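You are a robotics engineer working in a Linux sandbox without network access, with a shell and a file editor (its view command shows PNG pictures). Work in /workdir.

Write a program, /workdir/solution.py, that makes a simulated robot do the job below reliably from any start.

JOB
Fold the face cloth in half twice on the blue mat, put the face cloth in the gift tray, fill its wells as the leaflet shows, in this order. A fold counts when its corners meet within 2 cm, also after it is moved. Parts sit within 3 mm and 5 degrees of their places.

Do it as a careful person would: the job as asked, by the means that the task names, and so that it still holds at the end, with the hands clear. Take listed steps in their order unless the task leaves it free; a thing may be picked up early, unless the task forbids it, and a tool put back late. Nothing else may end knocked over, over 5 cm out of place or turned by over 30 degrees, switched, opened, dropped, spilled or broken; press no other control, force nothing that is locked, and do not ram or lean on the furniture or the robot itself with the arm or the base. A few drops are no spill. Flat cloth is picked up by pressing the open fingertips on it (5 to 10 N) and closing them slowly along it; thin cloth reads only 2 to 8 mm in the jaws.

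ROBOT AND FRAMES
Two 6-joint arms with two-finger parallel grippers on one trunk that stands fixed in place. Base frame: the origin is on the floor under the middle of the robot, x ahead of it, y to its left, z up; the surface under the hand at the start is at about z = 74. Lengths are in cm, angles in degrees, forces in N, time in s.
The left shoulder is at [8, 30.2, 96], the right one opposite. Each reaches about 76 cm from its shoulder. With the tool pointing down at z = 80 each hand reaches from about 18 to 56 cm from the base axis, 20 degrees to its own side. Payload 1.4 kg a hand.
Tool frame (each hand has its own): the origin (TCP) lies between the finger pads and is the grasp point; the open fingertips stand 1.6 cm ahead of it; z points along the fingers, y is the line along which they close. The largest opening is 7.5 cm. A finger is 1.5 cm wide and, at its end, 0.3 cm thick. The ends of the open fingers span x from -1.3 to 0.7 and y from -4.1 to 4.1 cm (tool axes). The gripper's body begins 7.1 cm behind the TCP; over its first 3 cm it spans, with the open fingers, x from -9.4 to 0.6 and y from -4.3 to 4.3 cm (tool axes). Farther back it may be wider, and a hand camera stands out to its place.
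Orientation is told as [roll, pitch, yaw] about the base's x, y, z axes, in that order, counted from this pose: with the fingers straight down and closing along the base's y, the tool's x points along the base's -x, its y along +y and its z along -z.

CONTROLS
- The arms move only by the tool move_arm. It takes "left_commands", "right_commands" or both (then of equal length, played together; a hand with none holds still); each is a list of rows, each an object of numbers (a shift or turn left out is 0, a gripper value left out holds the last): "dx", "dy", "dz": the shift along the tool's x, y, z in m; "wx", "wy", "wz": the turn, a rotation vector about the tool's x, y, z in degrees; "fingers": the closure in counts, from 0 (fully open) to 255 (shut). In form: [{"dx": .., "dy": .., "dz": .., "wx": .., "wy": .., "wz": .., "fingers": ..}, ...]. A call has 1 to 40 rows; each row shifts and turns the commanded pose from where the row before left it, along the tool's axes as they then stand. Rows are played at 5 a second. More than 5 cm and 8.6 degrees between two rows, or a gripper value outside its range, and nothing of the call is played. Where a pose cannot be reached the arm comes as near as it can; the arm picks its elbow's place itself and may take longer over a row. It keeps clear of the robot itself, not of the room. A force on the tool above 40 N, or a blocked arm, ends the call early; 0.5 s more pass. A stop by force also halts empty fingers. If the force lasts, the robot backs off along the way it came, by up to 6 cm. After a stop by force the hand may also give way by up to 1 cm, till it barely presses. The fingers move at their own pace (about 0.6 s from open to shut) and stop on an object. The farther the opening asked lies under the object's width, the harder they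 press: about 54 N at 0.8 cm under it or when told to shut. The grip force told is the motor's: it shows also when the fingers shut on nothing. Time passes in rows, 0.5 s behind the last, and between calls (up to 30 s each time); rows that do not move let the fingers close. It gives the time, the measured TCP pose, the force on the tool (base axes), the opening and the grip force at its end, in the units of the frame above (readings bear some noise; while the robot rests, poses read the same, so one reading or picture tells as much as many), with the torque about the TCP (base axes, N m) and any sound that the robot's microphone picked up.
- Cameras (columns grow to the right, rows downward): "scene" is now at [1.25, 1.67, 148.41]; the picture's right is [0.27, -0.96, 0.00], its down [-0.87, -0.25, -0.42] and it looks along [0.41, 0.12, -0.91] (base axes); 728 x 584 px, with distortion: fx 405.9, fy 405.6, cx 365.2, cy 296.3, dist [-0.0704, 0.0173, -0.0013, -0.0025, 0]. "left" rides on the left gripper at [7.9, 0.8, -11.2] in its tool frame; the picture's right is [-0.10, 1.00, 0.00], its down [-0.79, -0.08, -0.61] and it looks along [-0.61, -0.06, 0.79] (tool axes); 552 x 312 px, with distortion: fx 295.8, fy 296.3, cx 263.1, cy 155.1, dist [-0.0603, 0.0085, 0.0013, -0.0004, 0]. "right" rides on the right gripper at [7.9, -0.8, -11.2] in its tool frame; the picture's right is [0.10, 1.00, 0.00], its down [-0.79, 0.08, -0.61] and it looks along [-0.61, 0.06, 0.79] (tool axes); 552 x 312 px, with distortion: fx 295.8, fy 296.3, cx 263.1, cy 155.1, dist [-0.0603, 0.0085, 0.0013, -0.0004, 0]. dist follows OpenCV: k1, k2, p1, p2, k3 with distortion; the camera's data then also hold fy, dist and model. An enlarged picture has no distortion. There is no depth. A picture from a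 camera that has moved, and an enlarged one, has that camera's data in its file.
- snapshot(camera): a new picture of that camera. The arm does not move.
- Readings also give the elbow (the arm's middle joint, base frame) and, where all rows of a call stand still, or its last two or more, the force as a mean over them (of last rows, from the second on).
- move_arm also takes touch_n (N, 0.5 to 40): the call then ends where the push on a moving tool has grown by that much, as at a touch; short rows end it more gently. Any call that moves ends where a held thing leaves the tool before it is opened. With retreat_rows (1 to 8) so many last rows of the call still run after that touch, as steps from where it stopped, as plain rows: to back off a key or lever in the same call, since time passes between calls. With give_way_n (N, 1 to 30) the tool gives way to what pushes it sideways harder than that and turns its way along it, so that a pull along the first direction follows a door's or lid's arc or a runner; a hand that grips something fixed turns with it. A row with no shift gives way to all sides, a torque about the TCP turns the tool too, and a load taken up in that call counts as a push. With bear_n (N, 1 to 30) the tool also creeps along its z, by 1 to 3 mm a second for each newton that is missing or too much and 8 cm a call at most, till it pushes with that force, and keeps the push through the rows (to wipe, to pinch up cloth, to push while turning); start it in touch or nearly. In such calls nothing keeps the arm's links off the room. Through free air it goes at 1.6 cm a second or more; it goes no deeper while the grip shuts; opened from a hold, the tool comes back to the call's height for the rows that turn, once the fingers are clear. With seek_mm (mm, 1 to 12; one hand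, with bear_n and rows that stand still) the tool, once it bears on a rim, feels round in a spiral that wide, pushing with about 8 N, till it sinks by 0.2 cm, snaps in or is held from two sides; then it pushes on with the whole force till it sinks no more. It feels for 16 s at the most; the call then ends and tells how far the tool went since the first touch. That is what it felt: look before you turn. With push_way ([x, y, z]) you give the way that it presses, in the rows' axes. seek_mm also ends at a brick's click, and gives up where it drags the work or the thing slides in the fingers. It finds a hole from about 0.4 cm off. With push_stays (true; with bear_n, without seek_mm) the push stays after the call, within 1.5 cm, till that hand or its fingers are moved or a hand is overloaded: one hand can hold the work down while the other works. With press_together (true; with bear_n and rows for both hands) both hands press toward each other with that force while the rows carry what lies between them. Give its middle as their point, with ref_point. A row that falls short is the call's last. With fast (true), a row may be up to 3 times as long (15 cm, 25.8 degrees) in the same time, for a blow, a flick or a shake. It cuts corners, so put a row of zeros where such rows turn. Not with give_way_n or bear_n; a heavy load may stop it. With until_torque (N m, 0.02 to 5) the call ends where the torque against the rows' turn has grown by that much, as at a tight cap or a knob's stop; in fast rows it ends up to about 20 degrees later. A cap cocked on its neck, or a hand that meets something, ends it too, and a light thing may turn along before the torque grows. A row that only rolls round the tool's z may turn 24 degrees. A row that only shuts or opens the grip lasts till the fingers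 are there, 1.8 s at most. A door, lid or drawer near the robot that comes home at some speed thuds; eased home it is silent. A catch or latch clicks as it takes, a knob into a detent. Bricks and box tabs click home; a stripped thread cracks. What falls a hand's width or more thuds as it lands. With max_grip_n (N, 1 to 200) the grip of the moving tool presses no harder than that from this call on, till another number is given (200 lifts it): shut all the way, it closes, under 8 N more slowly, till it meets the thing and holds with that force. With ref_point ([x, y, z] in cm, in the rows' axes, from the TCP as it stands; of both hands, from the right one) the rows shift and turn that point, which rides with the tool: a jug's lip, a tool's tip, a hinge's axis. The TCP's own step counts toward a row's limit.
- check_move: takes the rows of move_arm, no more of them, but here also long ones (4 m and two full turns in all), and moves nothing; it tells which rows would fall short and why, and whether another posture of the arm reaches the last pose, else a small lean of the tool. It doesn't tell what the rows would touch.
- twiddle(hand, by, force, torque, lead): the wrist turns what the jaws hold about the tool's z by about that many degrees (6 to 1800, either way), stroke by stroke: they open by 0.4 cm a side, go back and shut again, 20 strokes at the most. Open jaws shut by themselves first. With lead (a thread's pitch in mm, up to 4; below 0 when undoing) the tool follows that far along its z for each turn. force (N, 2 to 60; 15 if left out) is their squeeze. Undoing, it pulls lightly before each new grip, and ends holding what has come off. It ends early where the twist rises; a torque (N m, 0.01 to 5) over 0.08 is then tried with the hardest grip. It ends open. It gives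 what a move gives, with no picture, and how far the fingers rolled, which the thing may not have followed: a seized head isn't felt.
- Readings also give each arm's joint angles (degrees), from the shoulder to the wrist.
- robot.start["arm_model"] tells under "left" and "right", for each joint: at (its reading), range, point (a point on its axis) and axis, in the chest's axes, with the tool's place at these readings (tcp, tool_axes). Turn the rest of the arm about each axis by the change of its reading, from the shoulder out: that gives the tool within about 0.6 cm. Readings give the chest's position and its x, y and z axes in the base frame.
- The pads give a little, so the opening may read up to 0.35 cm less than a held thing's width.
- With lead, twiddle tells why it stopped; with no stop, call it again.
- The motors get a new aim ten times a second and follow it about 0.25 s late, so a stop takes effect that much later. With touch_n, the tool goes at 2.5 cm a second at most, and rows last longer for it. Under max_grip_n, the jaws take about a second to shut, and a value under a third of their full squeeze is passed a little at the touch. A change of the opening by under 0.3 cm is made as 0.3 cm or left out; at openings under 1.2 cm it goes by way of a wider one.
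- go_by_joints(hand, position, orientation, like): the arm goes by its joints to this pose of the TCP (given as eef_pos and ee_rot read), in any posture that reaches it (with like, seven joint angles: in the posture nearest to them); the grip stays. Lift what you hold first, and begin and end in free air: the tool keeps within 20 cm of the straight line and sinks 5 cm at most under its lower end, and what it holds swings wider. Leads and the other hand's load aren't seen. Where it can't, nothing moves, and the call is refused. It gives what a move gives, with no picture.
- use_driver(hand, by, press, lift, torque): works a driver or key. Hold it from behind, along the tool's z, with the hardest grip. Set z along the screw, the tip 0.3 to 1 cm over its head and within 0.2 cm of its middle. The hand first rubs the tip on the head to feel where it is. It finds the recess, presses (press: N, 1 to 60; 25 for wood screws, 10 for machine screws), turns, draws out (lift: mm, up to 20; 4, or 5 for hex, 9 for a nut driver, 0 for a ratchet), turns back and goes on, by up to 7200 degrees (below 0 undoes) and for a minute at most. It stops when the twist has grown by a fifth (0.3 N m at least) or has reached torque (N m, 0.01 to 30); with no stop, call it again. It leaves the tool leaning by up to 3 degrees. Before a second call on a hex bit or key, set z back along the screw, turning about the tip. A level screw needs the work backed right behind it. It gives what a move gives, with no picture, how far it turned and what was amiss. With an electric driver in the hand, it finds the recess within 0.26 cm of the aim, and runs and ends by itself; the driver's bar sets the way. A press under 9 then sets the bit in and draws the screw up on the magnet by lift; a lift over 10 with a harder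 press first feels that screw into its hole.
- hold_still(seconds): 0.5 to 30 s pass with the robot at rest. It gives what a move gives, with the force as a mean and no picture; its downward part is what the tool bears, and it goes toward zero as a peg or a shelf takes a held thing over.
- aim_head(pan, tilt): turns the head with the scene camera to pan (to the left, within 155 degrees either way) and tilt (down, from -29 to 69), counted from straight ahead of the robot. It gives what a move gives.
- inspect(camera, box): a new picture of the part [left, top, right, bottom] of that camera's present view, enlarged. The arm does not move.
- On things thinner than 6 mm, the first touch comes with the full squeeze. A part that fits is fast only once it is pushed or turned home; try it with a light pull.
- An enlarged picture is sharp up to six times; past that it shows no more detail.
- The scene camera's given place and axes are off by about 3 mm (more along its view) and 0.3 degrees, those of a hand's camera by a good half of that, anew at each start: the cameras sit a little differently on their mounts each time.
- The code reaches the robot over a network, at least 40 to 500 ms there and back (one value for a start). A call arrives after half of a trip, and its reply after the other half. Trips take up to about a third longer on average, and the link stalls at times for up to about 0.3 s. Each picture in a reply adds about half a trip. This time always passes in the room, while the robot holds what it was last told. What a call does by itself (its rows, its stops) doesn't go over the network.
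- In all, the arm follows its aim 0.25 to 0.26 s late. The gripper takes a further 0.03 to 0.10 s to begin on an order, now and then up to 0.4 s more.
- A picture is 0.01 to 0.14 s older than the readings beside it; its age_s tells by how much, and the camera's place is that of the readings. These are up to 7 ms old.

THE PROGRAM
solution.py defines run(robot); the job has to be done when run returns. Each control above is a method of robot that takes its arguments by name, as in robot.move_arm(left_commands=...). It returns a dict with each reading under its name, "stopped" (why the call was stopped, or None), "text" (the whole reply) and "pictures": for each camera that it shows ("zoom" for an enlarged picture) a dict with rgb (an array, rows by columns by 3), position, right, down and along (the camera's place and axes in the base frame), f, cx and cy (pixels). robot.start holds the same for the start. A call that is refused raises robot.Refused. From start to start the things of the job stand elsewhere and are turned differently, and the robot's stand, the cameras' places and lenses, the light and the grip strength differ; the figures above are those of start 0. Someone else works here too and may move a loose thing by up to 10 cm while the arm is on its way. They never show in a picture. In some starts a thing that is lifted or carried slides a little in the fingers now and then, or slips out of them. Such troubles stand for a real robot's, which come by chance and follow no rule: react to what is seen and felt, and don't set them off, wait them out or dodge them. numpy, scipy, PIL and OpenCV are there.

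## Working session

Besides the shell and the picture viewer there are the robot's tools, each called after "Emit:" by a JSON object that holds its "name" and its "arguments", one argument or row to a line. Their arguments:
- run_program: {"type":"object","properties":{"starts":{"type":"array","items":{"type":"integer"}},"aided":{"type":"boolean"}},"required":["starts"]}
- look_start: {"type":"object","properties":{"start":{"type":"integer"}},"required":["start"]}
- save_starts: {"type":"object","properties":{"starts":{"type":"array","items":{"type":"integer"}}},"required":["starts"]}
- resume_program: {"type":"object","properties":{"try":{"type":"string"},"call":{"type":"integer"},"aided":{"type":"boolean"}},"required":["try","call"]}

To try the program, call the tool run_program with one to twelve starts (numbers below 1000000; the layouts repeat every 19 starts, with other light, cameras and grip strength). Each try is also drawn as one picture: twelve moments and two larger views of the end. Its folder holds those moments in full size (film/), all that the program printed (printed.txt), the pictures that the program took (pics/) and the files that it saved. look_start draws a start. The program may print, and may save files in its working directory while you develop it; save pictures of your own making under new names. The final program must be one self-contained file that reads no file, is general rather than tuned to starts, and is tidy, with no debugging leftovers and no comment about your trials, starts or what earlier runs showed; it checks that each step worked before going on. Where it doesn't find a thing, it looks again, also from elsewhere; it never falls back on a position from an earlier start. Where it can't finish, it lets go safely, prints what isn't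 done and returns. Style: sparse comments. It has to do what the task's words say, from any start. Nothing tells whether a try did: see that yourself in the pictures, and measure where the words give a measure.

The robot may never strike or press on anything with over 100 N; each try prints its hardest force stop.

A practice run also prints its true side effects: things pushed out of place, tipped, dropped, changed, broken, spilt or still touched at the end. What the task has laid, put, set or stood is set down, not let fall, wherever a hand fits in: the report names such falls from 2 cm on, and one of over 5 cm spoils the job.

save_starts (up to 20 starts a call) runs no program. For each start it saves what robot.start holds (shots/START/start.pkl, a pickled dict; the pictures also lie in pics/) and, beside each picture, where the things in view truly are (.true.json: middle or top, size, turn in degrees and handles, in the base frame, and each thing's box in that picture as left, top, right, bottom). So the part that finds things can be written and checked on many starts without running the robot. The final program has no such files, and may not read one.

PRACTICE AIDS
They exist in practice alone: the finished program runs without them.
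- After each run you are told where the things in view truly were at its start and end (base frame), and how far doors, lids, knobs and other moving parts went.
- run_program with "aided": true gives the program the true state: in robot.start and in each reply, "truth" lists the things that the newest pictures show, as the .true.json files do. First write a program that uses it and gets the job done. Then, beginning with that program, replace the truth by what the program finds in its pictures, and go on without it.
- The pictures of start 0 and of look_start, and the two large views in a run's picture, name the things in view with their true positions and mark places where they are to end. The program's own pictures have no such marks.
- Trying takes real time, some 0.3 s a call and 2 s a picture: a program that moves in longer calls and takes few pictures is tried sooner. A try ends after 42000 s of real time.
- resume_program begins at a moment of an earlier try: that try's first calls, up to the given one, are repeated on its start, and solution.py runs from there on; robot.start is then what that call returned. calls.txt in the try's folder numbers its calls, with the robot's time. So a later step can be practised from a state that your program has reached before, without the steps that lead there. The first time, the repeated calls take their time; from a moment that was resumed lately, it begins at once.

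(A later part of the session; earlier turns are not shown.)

```bash
cd /workdir && cat src/i_worker.py src/z_run.py; cat tools/full.sh; cat exp/cloth.py
```

```text
class Worker(Body):
    """The robot at the table: what it has seen there, and its ways between the things."""
    PARKED = {'left': (116, 33, 99, 0, 0, 0), 'right': (-35, 24, 98, 0, 0, 0)}
    GAZES = ((24, 58), (50, 62), (-8, 62))

    def __init__(self, robot):
        super().__init__(robot)
        self.room = Room()
        self.gaze = self.view = self.mat = self.mat_front = self.mat_area = self.back = None
        self.tray = self.board = self.ground = None
        self.goods, self.found, self.packed, self.cloth_packed = make_goods(), {}, [], False
        self.doubts, self.trail = [], 52

    def raised(self, hand, pose, z):
        """That pose, lifted to at least z and drawn in as far as the arm needs for it."""
        polar = hand.kin.polar(*pose)
        if polar[2] >= z:
            return pose
        x = grid(np.arange(0, 12, 1.5), np.arange(0, 31, 10))
        x = x[np.argsort(x[:, 0] + x[:, 1] / 5)]
        polar[2] = z
        p, R = hand.kin.pose(polar - x[:, :1] * [0, 1, 0, 0, 0, 0] - x[:, 1:] * [0, 0, 0, 0, 0, 1])
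        best = np.minimum(hand.margin(p, R), 2.5).argmax()
        return p[best], R[best]

    def route(self, hand, p, R):
        """The way up, and the way round and down to this pose, as low as it can be."""
        hand.resync()
        load, enough, bulges = (None, 1.5, (0,)) if hand.load is None else (hand.load.points, 1.1, (0, 5, -5, 10, -10, 15, -15))
        for z, bulge in product(np.arange(MAT_Z + 3, MAT_Z + 27, 1.5 if load is None else 0.8), bulges):
            start, goal = self.raised(hand, hand.aim, z), self.raised(hand, (p, R), z)
            poses = hand.kin.arc(start, goal, 48, bulge)
            if bulge and hand.margin(*poses)[4:-4].min() < 3:
                continue
            gaps = self.room.clearance(hand, *poses, hand.opening, (), load)
            if gaps.min() > enough or gaps.min() > min(gaps[0], gaps[-1]) - 0.2 and z > MAT_Z + 12:
                break
        else:
            bulge = 0
        count = 1 + int(max(dist(start[0], goal[0]) / 6 + abs(bulge) / 2, np.linalg.norm(to_rotvec(start[1].T @ goal[1])) / 22,
                            abs(hand.kin.polar(*start)[3] - hand.kin.polar(*goal)[3]) / 22))
        onward = list(zip(*hand.kin.arc(start, goal, count, bulge))) + [(p, R)] * int(goal[0][2] > p[2] + 0.01)
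        return [start] * (start is not hand.aim), onward

    def travel(self, hand, p, R):
        up, onward = self.route(hand, p, R)
        if up:
            self.move({hand: up})
            self.settle([hand], 0.4, 1)
        self.move({hand: onward}, step=4.3 if hand.load is None else 3.1)

    def parked(self, hand):
        return dist(hand.p, hand.kin.pose(self.PARKED[hand.name])[0]) < 3

    def park(self, *hands):
        paths = {hand: sum(self.route(hand, *hand.kin.pose(self.PARKED[hand.name])), [])
                 for hand in hands or self.hands if not self.parked(hand)}
        if paths:
            length = max(map(len, paths.values()))
            self.move({hand: path + path[-1:] * (length - len(path)) for hand, path in paths.items()})

    def turn_head(self, gaze):
        if gaze != self.gaze:
            self.robot.aim_head(pan=gaze[0], tilt=gaze[1])
            self.gaze, self.view = gaze, self.snap()

    def find_mat(self):
        self.turn_head(self.GAZES[0])
        self.mat = mat_colour(self.view, cover(self.view, [at(rectangle((18, 35), (42, 20)), MAT_Z)]))
        blue = colour_shares(self.view, self.mat)['mat']
        strip = grid(np.arange(20.5, 40, 0.25), np.arange(-5, 45, 1.0), [MAT_Z]).reshape(-1, 50, 3)
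        rows = sample(blue, self.view.project(strip)).mean(1)
        self.mat_front = strip[np.argmax(rows > 0.6 * rows.max()), 0, 0]
        patches = ndi.label(ndi.binary_opening(blue > 0.5, iterations=2))[0]
        largest = patches == 1 + np.bincount(patches.ravel(), minlength=2)[1:].argmax()
        self.mat_area = outline_round(self.view.on_level(np.argwhere(largest)[::7, ::-1], MAT_Z))

    def spot_wooden(self, kind, known, hiding=()):
        """The tray or the board, where it was known to be or elsewhere in view; None if it is not made out."""
        for thing, enough in [(copy.copy(known), 0.6)] * (known is not None) + [(None, 0.5)]:
            if thing is None:
                view = self.snap()
                thing = search_wooden(view, kind, self.robot_in(view) | cover(view, hiding), known)
            view = self.zoom(self.view, thing.box(), 10)
            hidden = self.robot_in(view) | cover(view, list(hiding) + (self.contents(thing) if kind is Tray else []))
            if fit_wooden(view, thing, (10, 6, 4, 3, 2), hidden) > enough:
                return thing

    def find_wooden(self, kind, known):
        for gaze in self.GAZES:
            self.turn_head(gaze)
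            thing = self.spot_wooden(kind, known)
            if thing:
                break
        self.turn_head(self.GAZES[0])
        if not thing:
            raise Mishap('the %s is not to be seen' % kind.__name__.lower())
        return thing

    def find_tray(self):
        self.note_tray(self.find_wooden(Tray, self.tray))

    def tray_moved(self, hiding=()):
        """Looks, as far as the arms and these solids let it be seen, whether the tray is still in its place."""
        tray = self.spot_wooden(Tray, self.tray, hiding)
        if tray and dist(tray.box(), self.tray.box()).max() > 0.7:
            self.hold_still(2)
            self.note_tray(self.spot_wooden(Tray, tray, hiding) or tray)
            return True
        return False

    def note_tray(self, tray):
        self.tray = tray
        self.room.put('tray', tray.solids())
        self.room.put('cloth', self.cloth_solid(tray))
        for good in self.packed:
            self.place(seated(good, tray))
        self.back = max(59.0, tray.box()[:, 0].max() + 2)
        self.room.put('leaflet', [at(rectangle((15, 45), (self.back + 15 + step / 3, 10)), MAT_Z + step + 6) for step in range(0, 25, 6)])

    def cloth_solid(self, tray):
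        return [tray.world(grid((-14.7, 1.7), (-8.2, 8.2), (0.5, 4.0)))] * self.cloth_packed

    def contents(self, tray):
        return self.cloth_solid(tray) + [seated(good, tray).solid() for good in self.packed]

    def place(self, found):
        self.found[found.good.name] = found
        self.room.put(found.good.name, [found.solid()])

    def lose(self, good, near):
        """Forgets where a good is; the search for it begins near there."""
        self.found.pop(good.name, None)
        self.room.put(good.name, [])
        self.trail = near[1]

    def doubt(self, found):
        self.doubts.append(found)
        self.lose(found.good, found.p)

    def others(self, good):
        return [found.solid() for found in self.found.values() if found.good is not good]

    def sight(self, view, near, hiding=(), floor=0.0):
        return Sight(view, self.mat, near, self.robot_in(view) | cover(view, hiding), floor)

    def follow_goods(self):
        """Fits the loose goods anew where they were, and forgets those that have gone."""
        known = [found for found in self.found.values() if found.good not in self.packed]
        if known:
            points = np.vstack([found.solid() for found in known])
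            sight = self.sight(self.zoom(self.view, points, 12), points.mean(0))
        for before in known:
            found = refit(sight, before, self.ground, (0.3, 0.3, 3, 3, 3), (0.2, 0.15, 0.1, 0.08, 0.08))
            self.place(found)
            if found.score < max(0.7, 0.8 * before.score):
                self.lose(found.good, found.p)

    def search(self, goods, area, hiding=()):
        """The likeliest poses of these goods in that part of the table."""
        view = self.zoom(self.view, [at(area, MAT_Z), at(area, MAT_Z + 6)])
        sight = self.sight(view, at(area.mean(0), MAT_Z), self.others(None) + list(hiding))
        return [found for found in (seek_good(sight, good, self.ground, area) for good in goods) if found]

    def seek_goods(self):
        """Searches the mat, part by part, and then the tray for the goods whose places are not known."""
        def lost():
            return [good for good in self.goods if good.name not in self.found]
        strips = [(self.trail, 0.0)] + [(y, 0.1) for y in (52, 14, -22) if abs(y - self.trail) > 8]
        parts = [(rectangle((23, 26), (37, y)), [self.tray.box()], odds) for y, odds in strips] + [(self.tray.box()[:4, :2], [], 0.2)]
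        options = []
        for gaze, (area, hiding, odds) in product(self.GAZES, parts):
            if not lost():
                break
            self.turn_head(gaze)
            for found in self.search(lost(), area, hiding):
                doubts = sum(doubt.good is found.good and dist(doubt.p, found.p) < 2.5 for doubt in self.doubts)
                options.append((found.score - odds - 0.12 * doubts, found))
            enough = 1.03 if hiding else 0.8 if gaze != self.GAZES[-1] else 0.62
            for worth, found in sorted(options, key=lambda option: -option[0]):
                if worth > enough and found.good in lost():
                    self.place(found)
        self.turn_head(self.GAZES[0])

    def close_look(self, found):
        """The good's pose from an enlarged picture, whichever way up it lies."""
        sight, good = self.sight(self.zoom(self.view, found.solid(), 12), found.p), found.good
        other = seek_good(sight, good, self.ground, circle(4, found.p[:2]))
        fits = [refit(sight, one, self.ground, (0.2, 0.2, 3, 6, 6), FINE) for one in (found, other) if one]
        self.place(fits[-1] if fits[-1].score > fits[0].score + 0.04 else fits[0])
        return self.found[good.name]

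    def survey(self):
        self.find_tray()
        self.board = self.find_wooden(Board, self.board)
        self.room.put('board', [self.board.box()])
        self.ground = Ground(self.board, self.tray, self.cloth_packed)
        self.follow_goods()
        self.seek_goods()

    def fingers_in(self, view, hand):
        return cover(view, [solid @ hand.R.T + hand.p for solid in finger_solids(hand.opening)], 4)

    def robot_in(self, view):
        """A mask of the arms and their stand in a picture of the scene camera."""
        cube, solids = grid((-1, 1), (-1, 1), (-1, 1)), [STAND]
        for hand in self.hands:
            joints = hand.kin.chain(hand.p, hand.R)[1][1:5]
            solids += [np.vstack([a + 4.5 * cube, b + 4.5 * cube]) for a, b in zip(joints, joints[1:])]
            parts = finger_solids(hand.opening) + [CAMERA + 2 * cube, hand.kin.wrist + UP * 3 + 4.5 * cube]
            parts += [] if hand.load is None else [hand.load.points]
            solids += [part @ hand.R.T + hand.p for part in parts]
        return cover(view, solids, 2)

    def view_tray(self, hand):
        """Looks at the tray with the wrist turned three ways, and more if a look fails."""
        x = grid(np.arange(-180, 180, 15), np.arange(-10, 41, 10), (-20, 0, 20), (22, 26, 30, 34), (2, 8))
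        R = grip_axes(*x[:, :3].T)
        gaze = R @ unit([-0.55, 0, 0.84])
        p = self.tray.world(x[:, 4:] * [1, 0, 0]) - gaze * x[:, 3:4] - R @ CAMERA
        fit = np.nonzero((p[:, 2] > MAT_Z + 9) & (self.room.ease(hand, p, R, 7.5) > 1.9))[0]
        roll = hand.kin.chain(p[fit], R[fit])[0][:, 5]
        cost = x[fit, 3] / 8 + 3 * gaze[fit, 2] + abs(x[fit, 2]) / 60 - x[fit, 4] / 12
        for tried, wanted in enumerate((-70, 0, 70, 35, -35)):
            if len(hand.looks) >= 3 or tried - len(hand.looks) > 1 or not len(fit):
                break
            best = fit[np.argmin(cost + abs(roll - wanted) / 20)]
            self.travel(hand, p[best], R[best])
            view = self.snap(hand)
            placed = place_camera(view, self.tray, self.fingers_in(view, hand), (6.0, 2.0) if len(hand.looks) < 2 else (2.0, 0.7))
            if placed:
                hand.learn(view.shifted(placed[0]), placed[1])
        self.park(hand)

    def calibrate(self, hand):
        """Learns an arm's errors; looks taken while the tray was moved are thrown away."""
        for _ in range(3):
            before = self.tray.box()
            self.view_tray(hand)
            self.find_tray()
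            if dist(before, self.tray.box()).max() < 0.4 and len(hand.looks) > 1:
                return
            hand.forget()
        raise Mishap('the %s camera does not make out the tray' % hand.name)

    def get_ready(self):
        self.park()
        self.find_mat()
        self.survey()
        for hand in self.hands:
            self.calibrate(hand)


def run(robot):
    worker = Worker(robot)
    folder, packer = Folder(worker), Packer(worker)
    try:
        worker.get_ready()
        folder.fold_and_pack()
        packer.fill_wells()
        print('The cloth is folded and in the tray, and the wells are filled.')
    except (Mishap, robot.Refused) as mishap:
        left = ['first fold', 'second fold'][folder.done:] + ['cloth into the tray'] * (not worker.cloth_packed)
        left += ['%s into its well' % good.name for good in worker.goods if good not in worker.packed]
        print('Stopped, as %s. Not done: %s.' % (mishap, ', '.join(left)))
        for tidy in (packer.put_away, packer.back_off):
            with suppress(Mishap, robot.Refused):
                tidy()
#!/bin/bash
# whole program + logging -> solution.py
cd /workdir; cat src/*.py exp/log.py exp/glog.py exp/full.py "$@" > solution.py; python3 -m py_compile solution.py && wc -l solution.py; python3 -m pyflakes solution.py 2>/dev/null | head


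def _run(robot):
    w = Worker(robot)
    f = Folder(w)
    w.get_ready()
    f.fold_and_pack()
```

```bash
cd /workdir && cat src/k_pack.py
```

```text
PAD = np.array([-0.3, 0.0, 0.9])
YAWS = np.arange(0.0, 360.0, 15.0)


def turns_left(R):
    """By how many quarter turns a good with these axes is from standing upright."""
    return int(round(1 - R[2, 2]))


class Grip:
    """The fingers on a good that lies level with these axes; p and R are the good's pose in the tool's axes."""

    def __init__(self, good, axes, yaw, lean):
        self.good, self.yaw, self.lean = good, yaw, lean
        self.R = grip_axes(yaw, lean).T @ axes
        self.p = PAD - self.R[:, 2] * good.handle * (turns_left(axes) < 2)
        self.width = good.extent(self.R[1])
        self.opening = min(self.width + 1.8, 7.5)
        self.cost = abs(lean - 10) / 100 + self.width / 20

    @property
    def points(self):
        return self.good.corners @ self.R.T + self.p

    def tool(self, p, R):
        """The tool's pose when the good has this one."""
        R = R @ self.R.T
        return p - R @ self.p, R

    def leans(self):
        """The leans at which the good can be set down, each with its axes there at no yaw."""
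        leans = [lean for lean in self.lean + np.array([0, -90, 90]) if abs(lean) < 65]
        return [(lean, self.good.levelled(grip_axes(0, lean) @ self.R)) for lean in leans]


def grips_on(good, axes):
    upright = abs(axes[2, 2]) > 0.9
    yaws = YAWS if good.round and upright else heading(axes[:, 0 if upright else 2]) + 90 * np.arange(4)
    grips = [Grip(good, axes, yaw, lean) for yaw in yaws for lean in (range(-20, 41, 10) if upright else range(-45, 51, 5))]
    return [grip for grip in grips if grip.width < 6.8 and (good.name != 'brush' or abs(grip.R[1, 2]) < 0.5 or not upright)]


class Planner:
    """Chooses a good's next move: into its well, or to a spot on the mat from which it gets nearer to that."""
    ENOUGH = 0.25

    def __init__(self, worker, good, failed=()):
        self.worker, self.room, self.good, self.failed, self.known = worker, worker.room, good, failed, {}
        spots = at(grid(np.arange(max(26, worker.mat_front + 6), 49, 3.0), np.arange(-12, 46, 3.0)), MAT_Z)
        gaps = self.room.gap(spots[:, None], but=[good.name], far=9.0)
        costs = dist(spots[:, :2], (34, 8)) / 40 - gaps / 6
        chosen = np.argsort(costs)[:36]
        chosen = chosen[gaps[chosen] > min(5.5, gaps.max() - 0.5)]
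        self.spots, self.costs = spots[chosen], (costs[chosen] - costs.min()) / 2

    def ease(self, hand, p, R, opening, back):
        return np.minimum(*(self.room.ease(hand, q, R, opening, [self.good.name]) for q in (p, p + back))).clip(max=1.0)

    def at_pick(self, hand, grips, found):
        p, R = map(np.array, zip(*(grip.tool(found.p, found.R) for grip in grips)))
        ease = np.zeros(len(grips))
        for opening in {grip.opening for grip in grips}:
            some = np.array([grip.opening == opening for grip in grips])
            ease[some] = self.ease(hand, p[some] + UP * 0.2, R[some], opening, -Packer.HOVER * R[some, :, 2])
        return ease - abs(R[:, 2, 1]) / 2

    def on_mat(self, hand, grip, lean, axes):
        """For each spot and yaw of the tool, how well the good is set down or picked up there."""
        height = self.good.extent(axes[2]) / 2 - (grip_axes(0, lean) @ grip.p)[2]
        key = hand, lean, round(height, 1)
            p, R = np.repeat(self.spots + UP * height, len(YAWS), 0), np.tile(grip_axes(YAWS, lean), (len(self.spots), 1, 1))
            self.known[key] = self.ease(hand, p + UP * 0.2, R, 7.0, -Packer.HOVER * R[..., 2]).reshape(-1, len(YAWS))

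    def at_well(self, hand, grip):
        """How well the good goes into its well in this grip, and its best axes there."""
        seat, axes = seated(self.good, self.worker.tray), grip.leans()[0][1]
        yaws = YAWS if self.good.round else heading(seat.R[:, 0]) - heading(axes[:, 0]) + np.array([0, 180])
        key = hand, grip.lean, grip.width, self.good.round or round(yaws[0]) % 360
            p, R = grip.tool(seat.p, turn(UP, yaws) @ axes)
            ease = np.minimum(self.ease(hand, p + UP * 0.7, R, grip.width + 0.8, 3.5 * UP) + 0.3, hand.margin(p, R) / 8)
            self.known[key] = ease.clip(max=1.0) + np.minimum(hand.margin(p, R), 40) / 400 - 0.1
        return self.known[key].max(), turn(UP, yaws[self.known[key].argmax()]) @ axes

    def onward(self, axes):
        """For each spot and each turn of the good there, how well its next step forward can be done."""
        key = tuple((axes[:, 2] if self.good.round else axes.ravel()).round().astype(int))
            best = np.full((len(self.spots), len(YAWS)), -1.0)
            for hand, grip in product(self.worker.hands, grips_on(self.good, axes)):
                goals = [self.on_mat(hand, grip, *down).max() for down in grip.leans() if turns_left(down[1]) < turns_left(axes)]
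                goal = self.at_well(hand, grip)[0] if turns_left(axes) == 0 else max(goals, default=0)
                if goal > 0:
                    here = np.roll(self.on_mat(hand, grip, grip.lean, axes), -round(grip.yaw / 15), 1)
                    best = np.maximum(best, np.minimum(here, goal) - grip.cost / 2)
            self.known[key] = best

    def moves(self, hand, grip, pick, direct):
        """Where the good can go in this grip: value, fit, hand, grip, place and axes; no place means its well."""
        turns = turns_left(grip.leans()[0][1])
        if direct and turns == 0:
            ease, axes = self.at_well(hand, grip)
            fit = min(pick, ease)
            yield fit + 0.1 * (pick + ease) + 3 * (fit > 2 * self.ENOUGH) - grip.cost, fit, hand, grip, None, axes
        for lean, axes in grip.leans():
            if turns_left(axes) <= turns:
                fit = np.minimum(pick, self.on_mat(hand, grip, lean, axes))
                value = fit + np.minimum(self.onward(axes), 0.8) - self.costs[:, None] - abs(wrap(YAWS - grip.yaw)) / 900 - grip.cost - 1
                value += (fit > self.ENOUGH) * (turns - turns_left(axes)) * 1.5
                i, j = np.unravel_index(value.argmax(), value.shape)
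                yield value[i, j], fit[i, j], hand, grip, self.spots[i] + UP * self.good.extent(axes[2]) / 2, turn(UP, YAWS[j]) @ axes

    def choose(self, moves):
        def worth(move):
            value, _, hand, grip = move[:4]
            return value - 0.3 * sum(hand is h and grip.width == g.width and abs(grip.lean - g.lean) <= 10 for h, g in self.failed)
        moves = [move for move in moves if move[1] > 0.05]
        if not moves:
            raise Mishap('the %s is out of reach' % self.good.name)
        self.best = max(moves, key=worth)
        return self.best[2:]

    def plan(self, found):
        level = self.good.levelled(found.R)
        grips, flat = grips_on(self.good, level), tilt_of(found.R @ level.T) < 6
        return self.choose(move for hand in self.worker.hands for grip, pick in zip(grips, self.at_pick(hand, grips, found))
                           if pick > 0 for move in self.moves(hand, grip, pick, flat))


class Packer:
    """Takes the goods to their wells."""
    HOVER = 6.0
    ASIDE = {'left': (15, 30, 88.5), 'right': (-25, 30, 88.5)}
    DEPTH = Tray.FOAM - Tray.FLOOR
    # Where a good is tried, in mm ahead and aside; the hand's camera is least sure along its view.
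    FEELERS = ((-1, 0), (-3.5, 0), (1.5, 0), (-2, 2), (-2, -2), (-6, 0), (-4.5, 2), (-4.5, -2), (0.5, 2), (0.5, -2),
               (4, 0), (-7, 2), (-7, -2), (3, 2), (3, -2))

    def __init__(self, worker):
        self.worker, self.room, self.failed = worker, worker.room, []

    def pick(self, hand, grip, found):
        w = self.worker
        p, R = grip.tool(found.p, found.R)
        w.jaws([hand], grip.opening)
        w.travel(hand, p - R[:, 2] * self.HOVER, R)
        seen = found
        for back, reach, blurs in ((3.5, 0.5, COARSE), (1.8, 0.2, ())):
            view, before = w.snap(hand), seen
            sight = Sight(view, w.mat, found.p, w.fingers_in(view, hand))
            seen = free_fit(sight, before, np.eye(3), np.array([reach, reach, 0.05, 1, 1, 2]), blurs + FINE)
            self.note('pick', hand, view, seen, before)
            if seen.score < 0.62 or dist(seen.p, before.p) > 3 * reach:
                raise Mishap('the %s is not where it was' % found.good.name)
            p = grip.tool(seen.p, found.R)[0]
            w.go(hand, p - R[:, 2] * back, R, step=2)
            w.settle([hand], 0.15, 1)
        w.go(hand, p, step=1)
        w.settle([hand], 0.15, 2)
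        w.jaws([hand], 0, max_grip_n=30 if found.good.round else 48)
        if abs(hand.opening + 0.1 - grip.width) > 0.5:
            raise Mishap('the fingers did not close on the %s' % found.good.name)
        grip.p = grip.p + hand.R.T @ (p - hand.p) * [1, 0, 1]
        hand.load = grip
        w.lose(found.good, p)

    def note(self, *a):
        pass

    def feel(self, hand, view):
        """Finds how the good sits in the fingers."""
        w, grip = self.worker, hand.load
        held = Found(grip.good, hand.p + hand.R @ grip.p, hand.R @ grip.R)
        sight = Sight(view, w.mat, held.p, w.fingers_in(view, hand))
        ray, across = unit(held.p - view.pos), hand.R[:, 1]
        seen = free_fit(sight, held, np.c_[np.cross(across, ray), across, ray], np.array([0.2, 0.08, 0.4, 0.2, 0.4, 0.3]), FINE)
        self.note('feel', hand, view, seen, held)
        grip.p, grip.R = hand.R.T @ (seen.p - hand.p), hand.R.T @ seen.R
        return seen

    def bear(self, hand, force, rows, **options):
        self.worker.stay(hand, rows, bear_n=force, push_way=(hand.R.T @ -UP).tolist(), **options)

    def release(self, hand, spare):
        w, width = self.worker, hand.load.width
        w.jaws([hand], min(width + spare, 7.5))
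        hand.load = None
        hand.resync()
        w.go(hand, hand.p - unit(hand.R[:, 2] - UP) * self.HOVER, step=2)

    def set_down(self, hand, p, R):
        w, grip = self.worker, hand.load
        w.travel(hand, *grip.tool(p + UP * 1.5, R))
        self.feel(hand, w.snap(hand))
        w.go(hand, *grip.tool(p + UP * 0.4, R), step=1)
        w.settle([hand], 0.2, 1)
        self.bear(hand, 4, 6)
        found = Found(grip.good, at(hand.p + hand.R @ grip.p, p[2]), R)
        self.release(hand, 1.8)
        w.place(found)

    def sight_well(self, hand, R):
        """Brings the good over its well; gives the tool's pose with the good seated, as the hand's camera sees both."""
        w, grip = self.worker, hand.load
        seat, drift = seated(grip.good, w.tray).p, np.zeros(6)
        w.travel(hand, *grip.tool(seat + UP * (self.DEPTH + 2.8), R))
        for prior, height in (((0.6, 0.4), 1.4), ((0.25, 0.15), 0.6)):
            view = w.snap(hand)
            held = self.feel(hand, view)
            hidden = cover(view.shifted(drift), w.others(grip.good) + w.cloth_solid(w.tray), 4)
            hidden |= w.fingers_in(view, hand) | cover(view, [held.solid()], 2)
            placed = place_camera(view.shifted(drift), w.tray, hidden, prior)
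            if placed is None:
                raise Mishap('the tray is not where it was')
            drift = drift + placed[0]
            back = from_rotvec(-drift[:3])
            goal = Found(grip.good, view.pos + back @ (seat - view.pos - drift[3:]), back @ R)
            self.note('well', hand, view, goal, held)
            p, axes = grip.tool(goal.p, goal.R)
            self.lower(hand, p + UP * (self.DEPTH + height), axes)
        return p, axes

    def lower(self, hand, p, R):
        """The joints' friction acts alike only on the way down, so each correction comes from above."""
        hand.resync()
        self.worker.move({hand: [(p + UP * 0.7, R), (p, R)]}, step=0.5)
        if dist(hand.p, p) > 1.5:
            raise Mishap('the well is out of reach')

    def try_well(self, hand, p, R, rim):
        """Lets the good down at this pose of the tool; gives how far above that it comes to rest."""
        for _ in range(4):
            if dist(hand.p[:2], p[:2]) < 0.08 and hand.p[2] > p[2] + rim + 0.2:
                break
            self.lower(hand, p + UP * (rim + 0.6), R)
        self.bear(hand, 5, 8)
        return hand.p[2] - p[2]

    def insert(self, hand, R):
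        """Feels round the well till the good sinks in; the fingertips may then stand on the foam."""
        p, R = self.sight_well(hand, R)
        tips = (finger_points(hand.opening) @ R.T + p)[:, 2].min()
        sunk, heights = 0.45 + np.clip(MAT_Z + Tray.FOAM - tips, 0, 0.3), [self.DEPTH]
        for shift in at(self.FEELERS, 0) / 10 @ turn(UP, heading(-R[:, 0])).T:
            rim = np.median(heights)
            heights.append(self.try_well(hand, p + shift, R, rim))
            if heights[-1] < max(sunk, rim - 0.85):
                return self.release(hand, 0.8)
        raise Mishap('the %s did not go into its well' % hand.load.good.name)

    def check_seated(self, good):
        """Looks whether the good stands in its well; if not, it counts as loose again."""
        w, seat = self.worker, seated(good, self.worker.tray)
        nearer = [solid for solid in w.others(good) if dist(solid.mean(0), w.view.pos) < dist(seat.p, w.view.pos)]
        sight = w.sight(w.zoom(w.view, seat.solid(), 12), seat.p, nearer + w.cloth_solid(w.tray), MAT_Z + Tray.FOAM)
        inside = free_fit(sight, seat, seat.R, np.array([0.1, 0.1, 0.03, 0.5, 0.5, 1.5]), FINE)
        amiss = free_fit(sight, seat, seat.R, np.array([0.5, 0.5, 0.5, 8, 8, 8]), COARSE + FINE)
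        self.note('seat', None, sight.view, inside, amiss)
        w.packed = [other for other in w.packed if other is not good]
        if inside.score < max(0.7, amiss.score - 0.15) or dist(inside.p, seat.p) > 0.36:
            w.lose(good, seat.p)
            if amiss.score > 0.9:
                w.place(amiss)
            raise Mishap('the %s does not sit in its well' % good.name)
        w.packed.append(good)
        w.place(seat)

    def onward(self, hand, direct):
        planner = Planner(self.worker, hand.load.good)
        return planner.choose(planner.moves(hand, hand.load, 1.0, direct))[2:]

    def deliver(self, hand, p, R):
        w, grip = self.worker, hand.load
        if p is not None:
            self.set_down(hand, p, R)
            return w.park(hand)
        self.failed.append((hand, grip))
        self.insert(hand, R)
        w.park(hand)
        w.find_tray()
        self.check_seated(grip.good)

    def step(self, good):
        """Makes the good's next move. One that did not go in is set down for a new grip, unless the tray was moved."""
        w = self.worker
        for hand in w.hands:
            if hand.load:
                return self.deliver(hand, *self.onward(hand, w.tray_moved()))
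        w.survey()
        if good.name not in w.found:
            raise Mishap('the %s is not to be seen' % good.name)
        found = w.close_look(w.found[good.name])
        if dist(found.p, seated(good, w.tray).p) < 0.4 and tilt_of(found.R) < 8:
            return w.packed.append(good)
        try:
            hand, grip, p, R = Planner(w, good, self.failed).plan(found)
            self.failed.append((hand, grip))
            self.pick(hand, grip, found)
            self.failed.pop()
        except Mishap:
            w.doubt(found)
            raise
        self.deliver(hand, p, R)

    def back_off(self):
        """Gets the hands out of the way after a mishap; a good that is still held goes aside, out of the tray's sight line."""
        w = self.worker
        for hand in w.hands:
            hand.resync()
            if hand.load and hand.opening > hand.load.width - 0.6:
                w.go(hand, hand.p + UP * 3)
                w.travel(hand, *hand.kin.pose(np.r_[self.ASIDE[hand.name], hand.kin.polar(hand.p, hand.R)[3:]]))
            elif not w.parked(hand):
                if hand.load:
                    w.lose(hand.load.good, hand.p)
                hand.load = None
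                w.jaws([hand], min(7.5, hand.opening + 1.5), may_stop=True)
                w.go(hand, hand.p - unit(hand.R[:, 2] - UP) * self.HOVER, step=2, may_stop=True)
                w.park(hand)

    def pack(self, good):
        self.failed = []
        persist(lambda: self.step(good), self.back_off, lambda: good in self.worker.packed, 14)

    def fill_wells(self):
        """Packs the goods in order, and looks at them all once more at the end."""
        w = self.worker
        for _ in range(3):
            for good in w.goods:
                if good not in w.packed:
                    self.pack(good)
            for good in w.goods[:-1]:
                with suppress(Mishap):
                    self.check_seated(good)
            if len(w.packed) == len(w.goods):
                return
        raise Mishap('the goods do not stay in their wells')

    def put_away(self):
        """Sets a good that is still held down on the mat."""
        for hand in self.worker.hands:
            if hand.load:
                self.set_down(hand, *self.onward(hand, False))
```

```bash
cd /workdir && cat src/c_motion.py; cat exp/log.py exp/full.py; cat tools/t76.py; cat tools/keep.sh
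```

```text
class Mishap(Exception):
    """A step did not work."""


def persist(step, back_off, done, most):
    """Repeats a step until the work is done, and backs off after each mishap."""
    mishap = None
    for _ in range(most):
        try:
            if mishap:
                print('Trying again, as %s.' % mishap)
                back_off()
            mishap = None
            step()
        except Mishap as raised:
            mishap = raised
        if done():
            return
    raise mishap or Mishap('the tries ran out')


class Hand:
    """One arm. Its joints read with constant errors, which are learnt from its camera's pictures of the tray."""
    # Joint offsets, turn and shift of the arm's base, turn and shift of the camera's mount.
    FAULT_SPREAD = np.array([0.6, 0.6, 0.7, 2.5, 2.5, 3.0] + [0.3] * 3 + [0.5] * 3 + [0.2] * 6)
    PLAY = np.array([0.25] * 3 + [0.1] * 3)

    def __init__(self, name, start):
        self.name, self.side = name, 1 if name == 'left' else -1
        self.kin = Kinematics(start['arm_model'][name], np.array(start['chest position'], float))
        self.fault, self.looks, self.load = np.zeros(18), [], None
        self.read(start)
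        self.resync()
        self.width = self.opening

    def forget(self):
        self.fault, self.looks = np.zeros(18), []
        self.p, self.R = self.reading
        self.resync()

    def read(self, reply):
        self.reading = np.array(reply[self.name + '_eef_pos'], float), from_rpy(reply[self.name + '_ee_rot'])
        self.opening, self.grip = float(reply[self.name + '_opening']), float(reply[self.name + '_gripper_force'])
        self.p, self.R = self.true(*self.reading, self.fault)

    def resync(self):
        self.order, self.aim = self.reading, (self.p, self.R)

    def true(self, p, R, fault):
        """Where the tool truly is when it is read at this pose."""
        _, points, axes = self.kin.chain(p, R)
        spins = [axis * offset for axis, offset in zip(axes, fault)]
        for point, spin in zip(points[::-1] + [at((40, 0), MAT_Z)], spins[::-1] + [fault[6:9]]):
            Q = from_rotvec(spin)
            p, R = point + apply(Q, p - point), Q @ R
        return p + fault[9:12], R

    def told(self, p, R, rounds=4):
        """The pose to ask for, to get the tool truly to this one."""
        q, Q = p, R
        for _ in range(rounds):
            a, A = self.true(q, Q, self.fault)
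            q, Q = q + p - a, R @ A.swapaxes(-1, -2) @ Q
        return q, Q

    def margin(self, p, R):
        return self.kin.margin(*self.told(p, R, 1))

    def camera(self, mount, reading, fault):
        p, R = self.true(*reading, fault)
        return p + R @ (mount[0] + fault[15:]), R @ from_rotvec(fault[12:15]) @ mount[1]

    def learn(self, view, covariance):
        """Takes in a picture whose camera has been put in its true place."""
        def misses(fault):
            found = [fault / self.FAULT_SPREAD]
            for view, weight in self.looks:
                p, R = self.camera(view.mount, view.reading, fault)
                found.append(weight @ np.r_[to_rotvec(R @ view.R.T), p - view.pos])
            return np.concatenate(found)
        self.looks.append((view, np.linalg.cholesky(np.linalg.inv(covariance + np.diag(self.PLAY ** 2))).T))
        self.fault = least_squares(misses, self.fault, loss='soft_l1', f_scale=2, diff_step=1e-4, max_nfev=8).x
        self.p, self.R = self.true(*self.reading, self.fault)
        self.aim = self.true(*self.order, self.fault)

    def rows_to(self, order, count, width):
        (start, axes), rows = self.order, []
        whole = to_rotvec(axes.T @ order[1])
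        for share in np.arange(1, count + 1) / count:
            p, R = self.order
            q, Q = self.kin.within_reach(start + (order[0] - start) * share, axes @ from_rotvec(whole * share))
            shift, spin = R.T @ (q - p), to_rotvec(R.T @ Q)
            shift, spin = (v * min(1, most / (np.linalg.norm(v) + 1e-9)) for v, most in ((shift, 4.95), (spin, 8.5)))
            rows.append(dict(zip(('dx', 'dy', 'dz', 'wx', 'wy', 'wz'), np.r_[(shift / 100).round(5), spin.round(2)].tolist())))
            if width != self.width:
                rows[-1]['fingers'] = counts(self.width + (width - self.width) * share)
            self.order = p + R @ shift, R @ from_rotvec(spin)
        self.width = width
        return rows


def counts(width):
    return int(round(255 * (1 - np.clip(width, 0, 7.5) / 7.5)))


class Body:
    """The robot's calls, in true poses."""

    def __init__(self, robot):
        self.robot = robot
        self.hands = self.left, self.right = Hand('left', robot.start), Hand('right', robot.start)

    def note(self, reply):
        for hand in self.hands:
            if hand.name + '_eef_pos' in reply:
                hand.read(reply)
        return reply

    def play(self, rows, may_stop=False, **options):
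        for first in range(0, max(map(len, rows.values())), 40):
            commands = {hand.name + '_commands': some[first:first + 40] for hand, some in rows.items()}
            try:
                reply = self.note(self.robot.move_arm(**commands, **options))
            except self.robot.Refused as refusal:
                reply = {'stopped': 'a move was refused: %s' % refusal}
            stop = reply['stopped'] or next((key for key in reply if 'out of reach' in key), None)
            if stop or 'bear_n' in options:
                for hand in rows:
                    hand.resync()
            if stop and not may_stop:
                raise Mishap(stop)
            if stop:
                return stop

    def move(self, paths, step=4.3, spin=7.5, **options):
        """Straight lines through {hand: [(place, axes), ...]}, the hands in step; a third entry is the opening."""
        rows = {hand: [] for hand in paths}
        for goals in zip(*paths.values()):
            orders = [hand.told(np.asarray(goal[0], float), goal[1]) for hand, goal in zip(paths, goals)]
            count = max(max(dist(p, hand.order[0]) / step, np.linalg.norm(to_rotvec(hand.order[1].T @ R)) / spin)
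                        for hand, (p, R) in zip(paths, orders))
            for hand, goal, order in zip(paths, goals, orders):
                rows[hand] += hand.rows_to(order, max(1, int(np.ceil(count))), goal[2] if len(goal) > 2 else hand.width)
                hand.aim = np.asarray(goal[0], float), goal[1]
        return self.play(rows, **options)

    def go(self, hand, p, R=None, **options):
        return self.move({hand: [(p, hand.aim[1] if R is None else R)]}, **options)

    def stay(self, hand, count, **options):
        return self.play({hand: [{'dx': 0.0}] * count}, **options)

    def hold_still(self, seconds):
        self.note(self.robot.hold_still(seconds=seconds))

    def jaws(self, hands, width, **options):
        for hand in hands:
            hand.width = width
        return self.play({hand: [{'fingers': counts(width)}] for hand in hands}, **options)

    def settle(self, hands, within=0.12, rounds=3):
        """Makes up for what the soft joints leave the tools short of their aims."""
        aims = {hand: [hand.aim] for hand in hands}
        for _ in range(rounds):
            if all(dist(hand.p, hand.aim[0]) < within for hand in hands):
                break
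            for hand in hands:
                hand.resync()
            self.move(aims)

    def snap(self, hand=None):
        camera = hand.name if hand else 'scene'
        view = View(self.note(self.robot.snapshot(camera=camera))['pictures'][camera])
        if hand:
            p, R = view.reading = hand.reading
            view.mount = R.T @ (view.pos - p), R.T @ view.R
            view.pos, view.R = hand.camera(view.mount, view.reading, hand.fault)
        return view

    def zoom(self, view, points, pad=6):
        px = view.project(np.reshape(points, (-1, 3)))
        lo = np.clip(px.min(0) - pad, 0, [view.w - 20, view.h - 20])
        hi = np.clip(px.max(0) + pad, lo + 19, [view.w - 1, view.h - 1])
        box = [int(lo[0]), int(lo[1]), int(hi[0]), int(hi[1])]
        return View(self.note(self.robot.inspect(camera='scene', box=box))['pictures']['zoom'])


import pickle, time, traceback
np.set_printoptions(precision=1, suppress=True, linewidth=200)
TRAYS = {0: [43.5, -9.1], 1: [34.8, -13.6], 2: [33.3, 1.6], 3: [38.1, -16.0], 4: [35.0, -18.1], 5: [38.8, -7.8], 6: [37.2, -21.2], 7: [36.2, -16.1], 8: [38.7, -21.5], 9: [35.4, -2.5], 10: [47.1, -3.0], 11: [32.5, -17.3], 12: [42.7, 0.9], 13: [35.2, -19.8], 14: [35.6, -18.7], 15: [36.8, -6.4], 16: [33.3, -14.8], 17: [33.2, -5.3], 18: [35.6, -12.1]}
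ARM_MODEL = {'left': {'at': [-7.2, 15.17, 0.0, 92.04, 72.65, 90.25, -7.48], 'range': [[-148.0, 173.0], [-88.0, 118.0], [0.0, 0.0], [2.0, 175.0], [-88.0, 88.0], [2.0, 178.0], [-118.0, 118.0]], 'point': [[6.0, 30.0, -4.09], [7.98, 30.25, 0.0], [7.98, 30.25, 0.0], [14.84, 31.11, 25.48], [39.82, 34.27, 23.96], [43.76, 34.77, 16.57], [39.85, 34.29, 13.03]], 'axis': [[0.0, 0.0, -1.0], [-0.1253, 0.9921, 0.0], [0.0, 0.0, 0.0], [-0.1253, 0.9921, 0.0], [-0.1253, 0.9921, 0.0], [0.9921, 0.1253, 0.0025], [-0.0019, -0.0046, 1.0]], 'slides': [False, False, False, False, False, False, False], 'tcp': [35.47, 34.37, -0.08], 'tool_axes': [[-1.0, 0.0049, -0.0019], [0.0049, 1.0, 0.0046], [0.0019, 0.0046, -1.0]]}, 'right': {'at': [49.86, 28.6, 0.0, 73.27, 77.72, 89.64, 49.62], 'range': [[-148.0, 173.0], [-88.0, 118.0], [0.0, 0.0], [2.0, 175.0], [-88.0, 88.0], [2.0, 178.0], [-118.0, 118.0]], 'point': [[6.0, -30.0, -4.09], [7.29, -28.47, 0.0], [7.29, -28.47, 0.0], [15.43, -18.81, 23.18], [31.68, 0.46, 24.01], [34.27, 3.52, 16.64], [31.72, 0.54, 13.08]], 'axis': [[0.0, 0.0, 1.0], [-0.7645, 0.6446, 0.0], [0.0, 0.0, 0.0], [-0.7645, 0.6446, 0.0], [-0.7645, 0.6446, 0.0], [-0.6446, -0.7645, -0.0072], [-0.0001, 0.0096, -1.0]], 'slides': [False, False, False, False, False, False, False], 'tcp': [27.32, 0.64, -0.01], 'tool_axes': [[-1.0, -0.0042, 0.0001], [-0.0042, 0.9999, 0.0096], [-0.0001, 0.0096, -1.0]]}}
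T0, STATE, LOG = time.time(), {'time': 0, 'truth': {}}, []


def log(*a):
    with open('log.txt', 'a') as f:
        print('%4.0f/%4.0f' % (STATE['time'], time.time() - T0), *a, file=f)


def remember(reply):
    STATE['time'], STATE['reply'] = reply.get('time', STATE['time']), reply
    for t in reply.get('truth', []):
        if 'centre' in t:
            STATE['truth'][t['name']] = dict(t, time=STATE['time'])


def cloth():
    t = STATE['truth'].get('face cloth')
    return '' if not t else str(t['own_corners']).replace(', ', ',') + ' o%.2f t%.1f' % (t['lies_open'], t['top_z']) + ' (old)' * (t['time'] < STATE['time'] - 1)


def mismatch():
    t = STATE['truth'].get('face cloth')
    if not t:
        return ''
    c = np.array(t['own_corners'])[:, :2]
    return ' '.join('%d%d:%.1f' % (i, j, dist(c[i], c[j])) for i, j in ((0, 3), (1, 2), (0, 1), (2, 3), (0, 2), (1, 3)) if dist(c[i], c[j]) < 12)


_note, _play = Body.note, Body.play


def note(self, reply):
    remember(reply)
    return _note(self, reply)


def play(self, rows, may_stop=False, **options):
    try:
        return _play(self, rows, may_stop, **options)
    finally:
        r = STATE['reply']
        log('  ', '%dr' % max(map(len, rows.values())), *(k for k in options if k != 'push_way'), r['stopped'] or '',
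            *('%s%s e%s Fz%.0f o%.2f' % (h.name[0], h.p, (10 * (h.p - h.aim[0])).round().astype(int), r[h.name + '_force'][2], h.opening) for h in rows),
            cloth() if STATE.get('cloth') else '')
        if r['stopped'] or any('out of reach' in k for k in r):
            log('TEXT', r['text'].replace('\n', ' | ')[:900])


Body.note, Body.play = note, play


def traced(cls, *names):
    for name in names:
        def wrapper(self, *a, _f=getattr(cls, name), _n=name, **k):
            log('>', _n)
            out = _f(self, *a, **k)
            if out is not None:
                log('<', _n, str(out).replace('\n', '')[:200])
            return out
        setattr(cls, name, wrapper)


def layout(robot):
    remember(robot.start)
    robot.start.setdefault('arm_model', ARM_MODEL)
    t = STATE['truth'].get('gift tray')
    return min(TRAYS, key=lambda n: dist(TRAYS[n], t['centre'][:2])) if t else -1


def rel(ahead):
    c = np.array(STATE['truth']['face cloth']['own_corners'])[:, :2]
    M = np.array([way(ahead), way(ahead + 90)])[:, :2]
    pairs = [(i, j) for i in range(4) for j in range(i) if dist(c[i], c[j]) < 12]
    return ' '.join('%d-%d(%.1f %.1f)' % (i, j, *(M @ (c[i] - c[j]))) for i, j in pairs if i + j != 2 and i + j != 4) + ' max %.1f' % max([dist(c[i], c[j]) for i, j in pairs] or [99])

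traced(Folder, 'pinch', 'plan_drag', 'laid_corners', 'quad', 'corner_leads', 'unmoved', 'plan_spread', 'back_off')
traced(Worker, 'tray_moved')
traced(Packer, 'try_well', 'back_off')
_fw = fit_wooden


def fit_wooden(view, thing, reaches, hidden=None):
    out = _fw(view, thing, reaches, hidden)
    if reaches[0] == 10:
        log('    wood', type(thing).__name__, thing.pose, '%.2f' % out)
    return out


def dump(w, f):
    pickle.dump({'%.1f' % STATE['time']: ([h.fault.tolist() for h in w.hands], f.ahead, f.side)}, open('state.pkl', 'ab'))


def after(cls, name, then):
    def wrapper(self, *a, _f=getattr(cls, name), **k):
        STATE['good'] = a[0].name if name == 'pack' else STATE.get('good')
        out = _f(self, *a, **k)
        then(self, *a)
        return out
    setattr(cls, name, wrapper)


def cloth_step(name):
    def then(f):
        f.worker.snap()
        dump(f.worker, f)
        if 'face cloth' in STATE['truth']:
            log('==', name, cloth(), f.side, rel(f.ahead))
    after(Folder, name, then)


for _n in ('fold_once', 'fold_twice', 'to_tray'):
    cloth_step(_n)
after(Packer, 'pack', lambda k, g: log('==', g.name, true_good(g.name)))
after(Worker, 'get_ready', lambda w: (log('== ready', *[(len(h.looks), h.fault[:6]) for h in w.hands], *['%s %.2f' % (n, f.score) for n, f in w.found.items()]), STATE.update(cloth=1)))
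_sighted = Folder.sighted


def sighted(self, hold, height):
    out = _sighted(self, hold, height)
    log('    sighted', hold.hand.name, 'none' if out is hold else '%.2f' % ((out.edge - hold.edge) @ -way(hold.inward)), hold.edge, '%.0f' % hold.inward, 'lean', hold.lean)
    return out


Folder.sighted = sighted
_onto = Folder.onto_end


def onto_end(self, hold, corner):
    out = _onto(self, hold, corner)
    log('    onto_end %.2f' % ((out.edge - hold.edge) @ way(hold.inward)))
    return out


Folder.onto_end = onto_end
traced(Folder, 'put_back')
_bear = Packer.bear


def bear(self, hand, force, rows, **k):
    g = hand.load.good
    if force == 5 and NAMES[g.name] in STATE['truth']:
        t, tr = STATE['truth'][NAMES[g.name]], STATE['truth']['gift tray']
        off = np.array(t['centre']) - tr['centre'] - turn(UP, tr['yaw'] + 90) @ at(TRUE_WELL[g.name], 0)
        log('    AIM', g.name, hand.name, 'lean', hand.load.lean, 'w', hand.load.width, (10 * off @ turn(UP, heading(-hand.R[:, 0]))).round()[:2])
    return _bear(self, hand, force, rows, **k)


Packer.bear = bear
_run = run


def run(robot):
    log('layout', layout(robot))
    try:
        _run(robot)
    except Exception as e:
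        log(traceback.format_exc())
        print(repr(e))
    robot.aim_head(pan=0, tilt=58)
    t = STATE['truth'].get('gift tray')
    if t:
        w = Body(robot)
        w.zoom(w.snap(), np.array(t['centre']) + grid((-17, 17), (-17, 17), [0]))
        log('== end', *[n + ' ' + true_good(n).split('WELL')[-1] for n in NAMES], _cloth(), rel(0))
"""corner offsets (a, b) relative to corner 1 on the mat after fold 2 and in the tray after letting go; tuning"""
import sys,re,pickle,glob,numpy as np
np.set_printoptions(precision=2,suppress=True,linewidth=200)
def load(r):
    L=open(r+'/log.txt').read().split('\n')
    st={}
    with open(r+'/state.pkl','rb') as f:
        while True:
            try: st.update(pickle.load(f))
            except EOFError: break
    _,ahead,side=list(st.values())[0]
    C=lambda l:np.array(eval(re.search(r'\[\[.*\]\]',l)[0]))
    i=[k for k,l in enumerate(L) if '== fold_twice' in l][0];j=[k for k,l in enumerate(L) if '== to_tray' in l][0]
    a=np.radians(ahead);M=np.array([[np.cos(a),np.sin(a)],[side*np.sin(a),-side*np.cos(a)]])
    c0=C([l for l in L if '== fold_once' in l][0]);u=c0[:,:2]@M.T;order=np.lexsort((c0[:,2],u[:,1]<u[:,1].mean()));order=order[[0,1,3,2]]
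    one=c0[order][:,:2]@M.T
    mat=C(L[i])[order][:,:2]@M.T
    rows=[l for l in L[i:j] if re.search(r' \d+r .*\[\[',l)]
    k=[n for n,l in enumerate(rows) if re.search(r' [78]r .* o[4567]\.\d\d',l) and 'bear_n' not in l][-1]
    # heading of the lay-down from the hand's motion
    P=lambda l:np.array(re.search(r'[lr]\[([-\d. ]+)\] e',l)[1].split(),float)
    m=[l for l in L[i:j+1] if '## laid' in l]
    if m:
        d={int(a):(float(b),float(c)) for a,b,c in re.findall(r'(\d)\((\S+) (\S+) \S+\)',m[0])}
        tray=np.array([d[o] for o in order])*[1,-side]
    else:
        v=P(rows[k-5])[:2]-P(rows[k-1])[:2];an=np.arctan2(v[1],v[0])
        tray=C(rows[k+1])[order][:,:2]@np.array([[np.cos(an),np.sin(an)],[side*np.sin(an),-side*np.cos(an)]]).T
    return np.r_[one[1]-one[0],one[2]-one[3]],mat-mat[0],tray-tray[0]
def mx(c): return np.linalg.norm(c[...,:,None,:]-c[...,None,:,:],axis=-1).max((-1,-2))
if __name__=='__main__':
    D={}
    for r in sorted(sum((glob.glob('/workdir/data/r%s_*'%n) for n in sys.argv[1:]),[])):
        try: D[r[-7:]]=load(r)
        except Exception as e: print(r,repr(e));continue
        o,m,t=D[r[-7:]];print(r[-7:],'one',o,'mat',m[1:].ravel().round(1),'%.1f'%mx(m),'d',(t-m)[1:].ravel().round(1),'%.1f'%mx(t))
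    last=[k for k in D if k[:3]==sys.argv[-1]]
    mats=np.array([D[k][1] for k in last]);ds=np.array([v[2]-v[1] for v in D.values()])
    print('mat',mats.mean(0)[1:].ravel(),mats.std(0)[1:].ravel());print('d',ds.mean(0)[1:].ravel(),ds.std(0)[1:].ravel())
    def sh(s): return np.array([[0,0],[s[0],s[2]],[s[1]+s[3],s[4]-s[2]],[s[3],s[4]]])
    rng=np.random.default_rng(0);noise=rng.normal(0,0.12,(len(mats),len(ds),4,2))
    def cost(s):
        m=mats[:,None]+sh(s)+noise;v=np.maximum(mx(m),mx(m+ds[None]))
        return (1/(1+np.exp(-(v-1.9)/0.12))).mean(),(v>2).mean(),np.median(v)
    from scipy.optimize import minimize
    print('now',cost(np.zeros(5)));r=minimize(lambda s:cost(s)[0],np.zeros(5),method='Powell');print('static lead, moving lead, aside, end shift, end run',r.x,cost(r.x))
#!/bin/bash
# keep.sh RUN: copy logs and pkls
cd /workdir; for d in runs/$1_start*; do n=${d##*start}; mkdir -p data/r$1_$n; cp $d/log.txt $d/*.pkl data/r$1_$n/ 2>/dev/null; done
```

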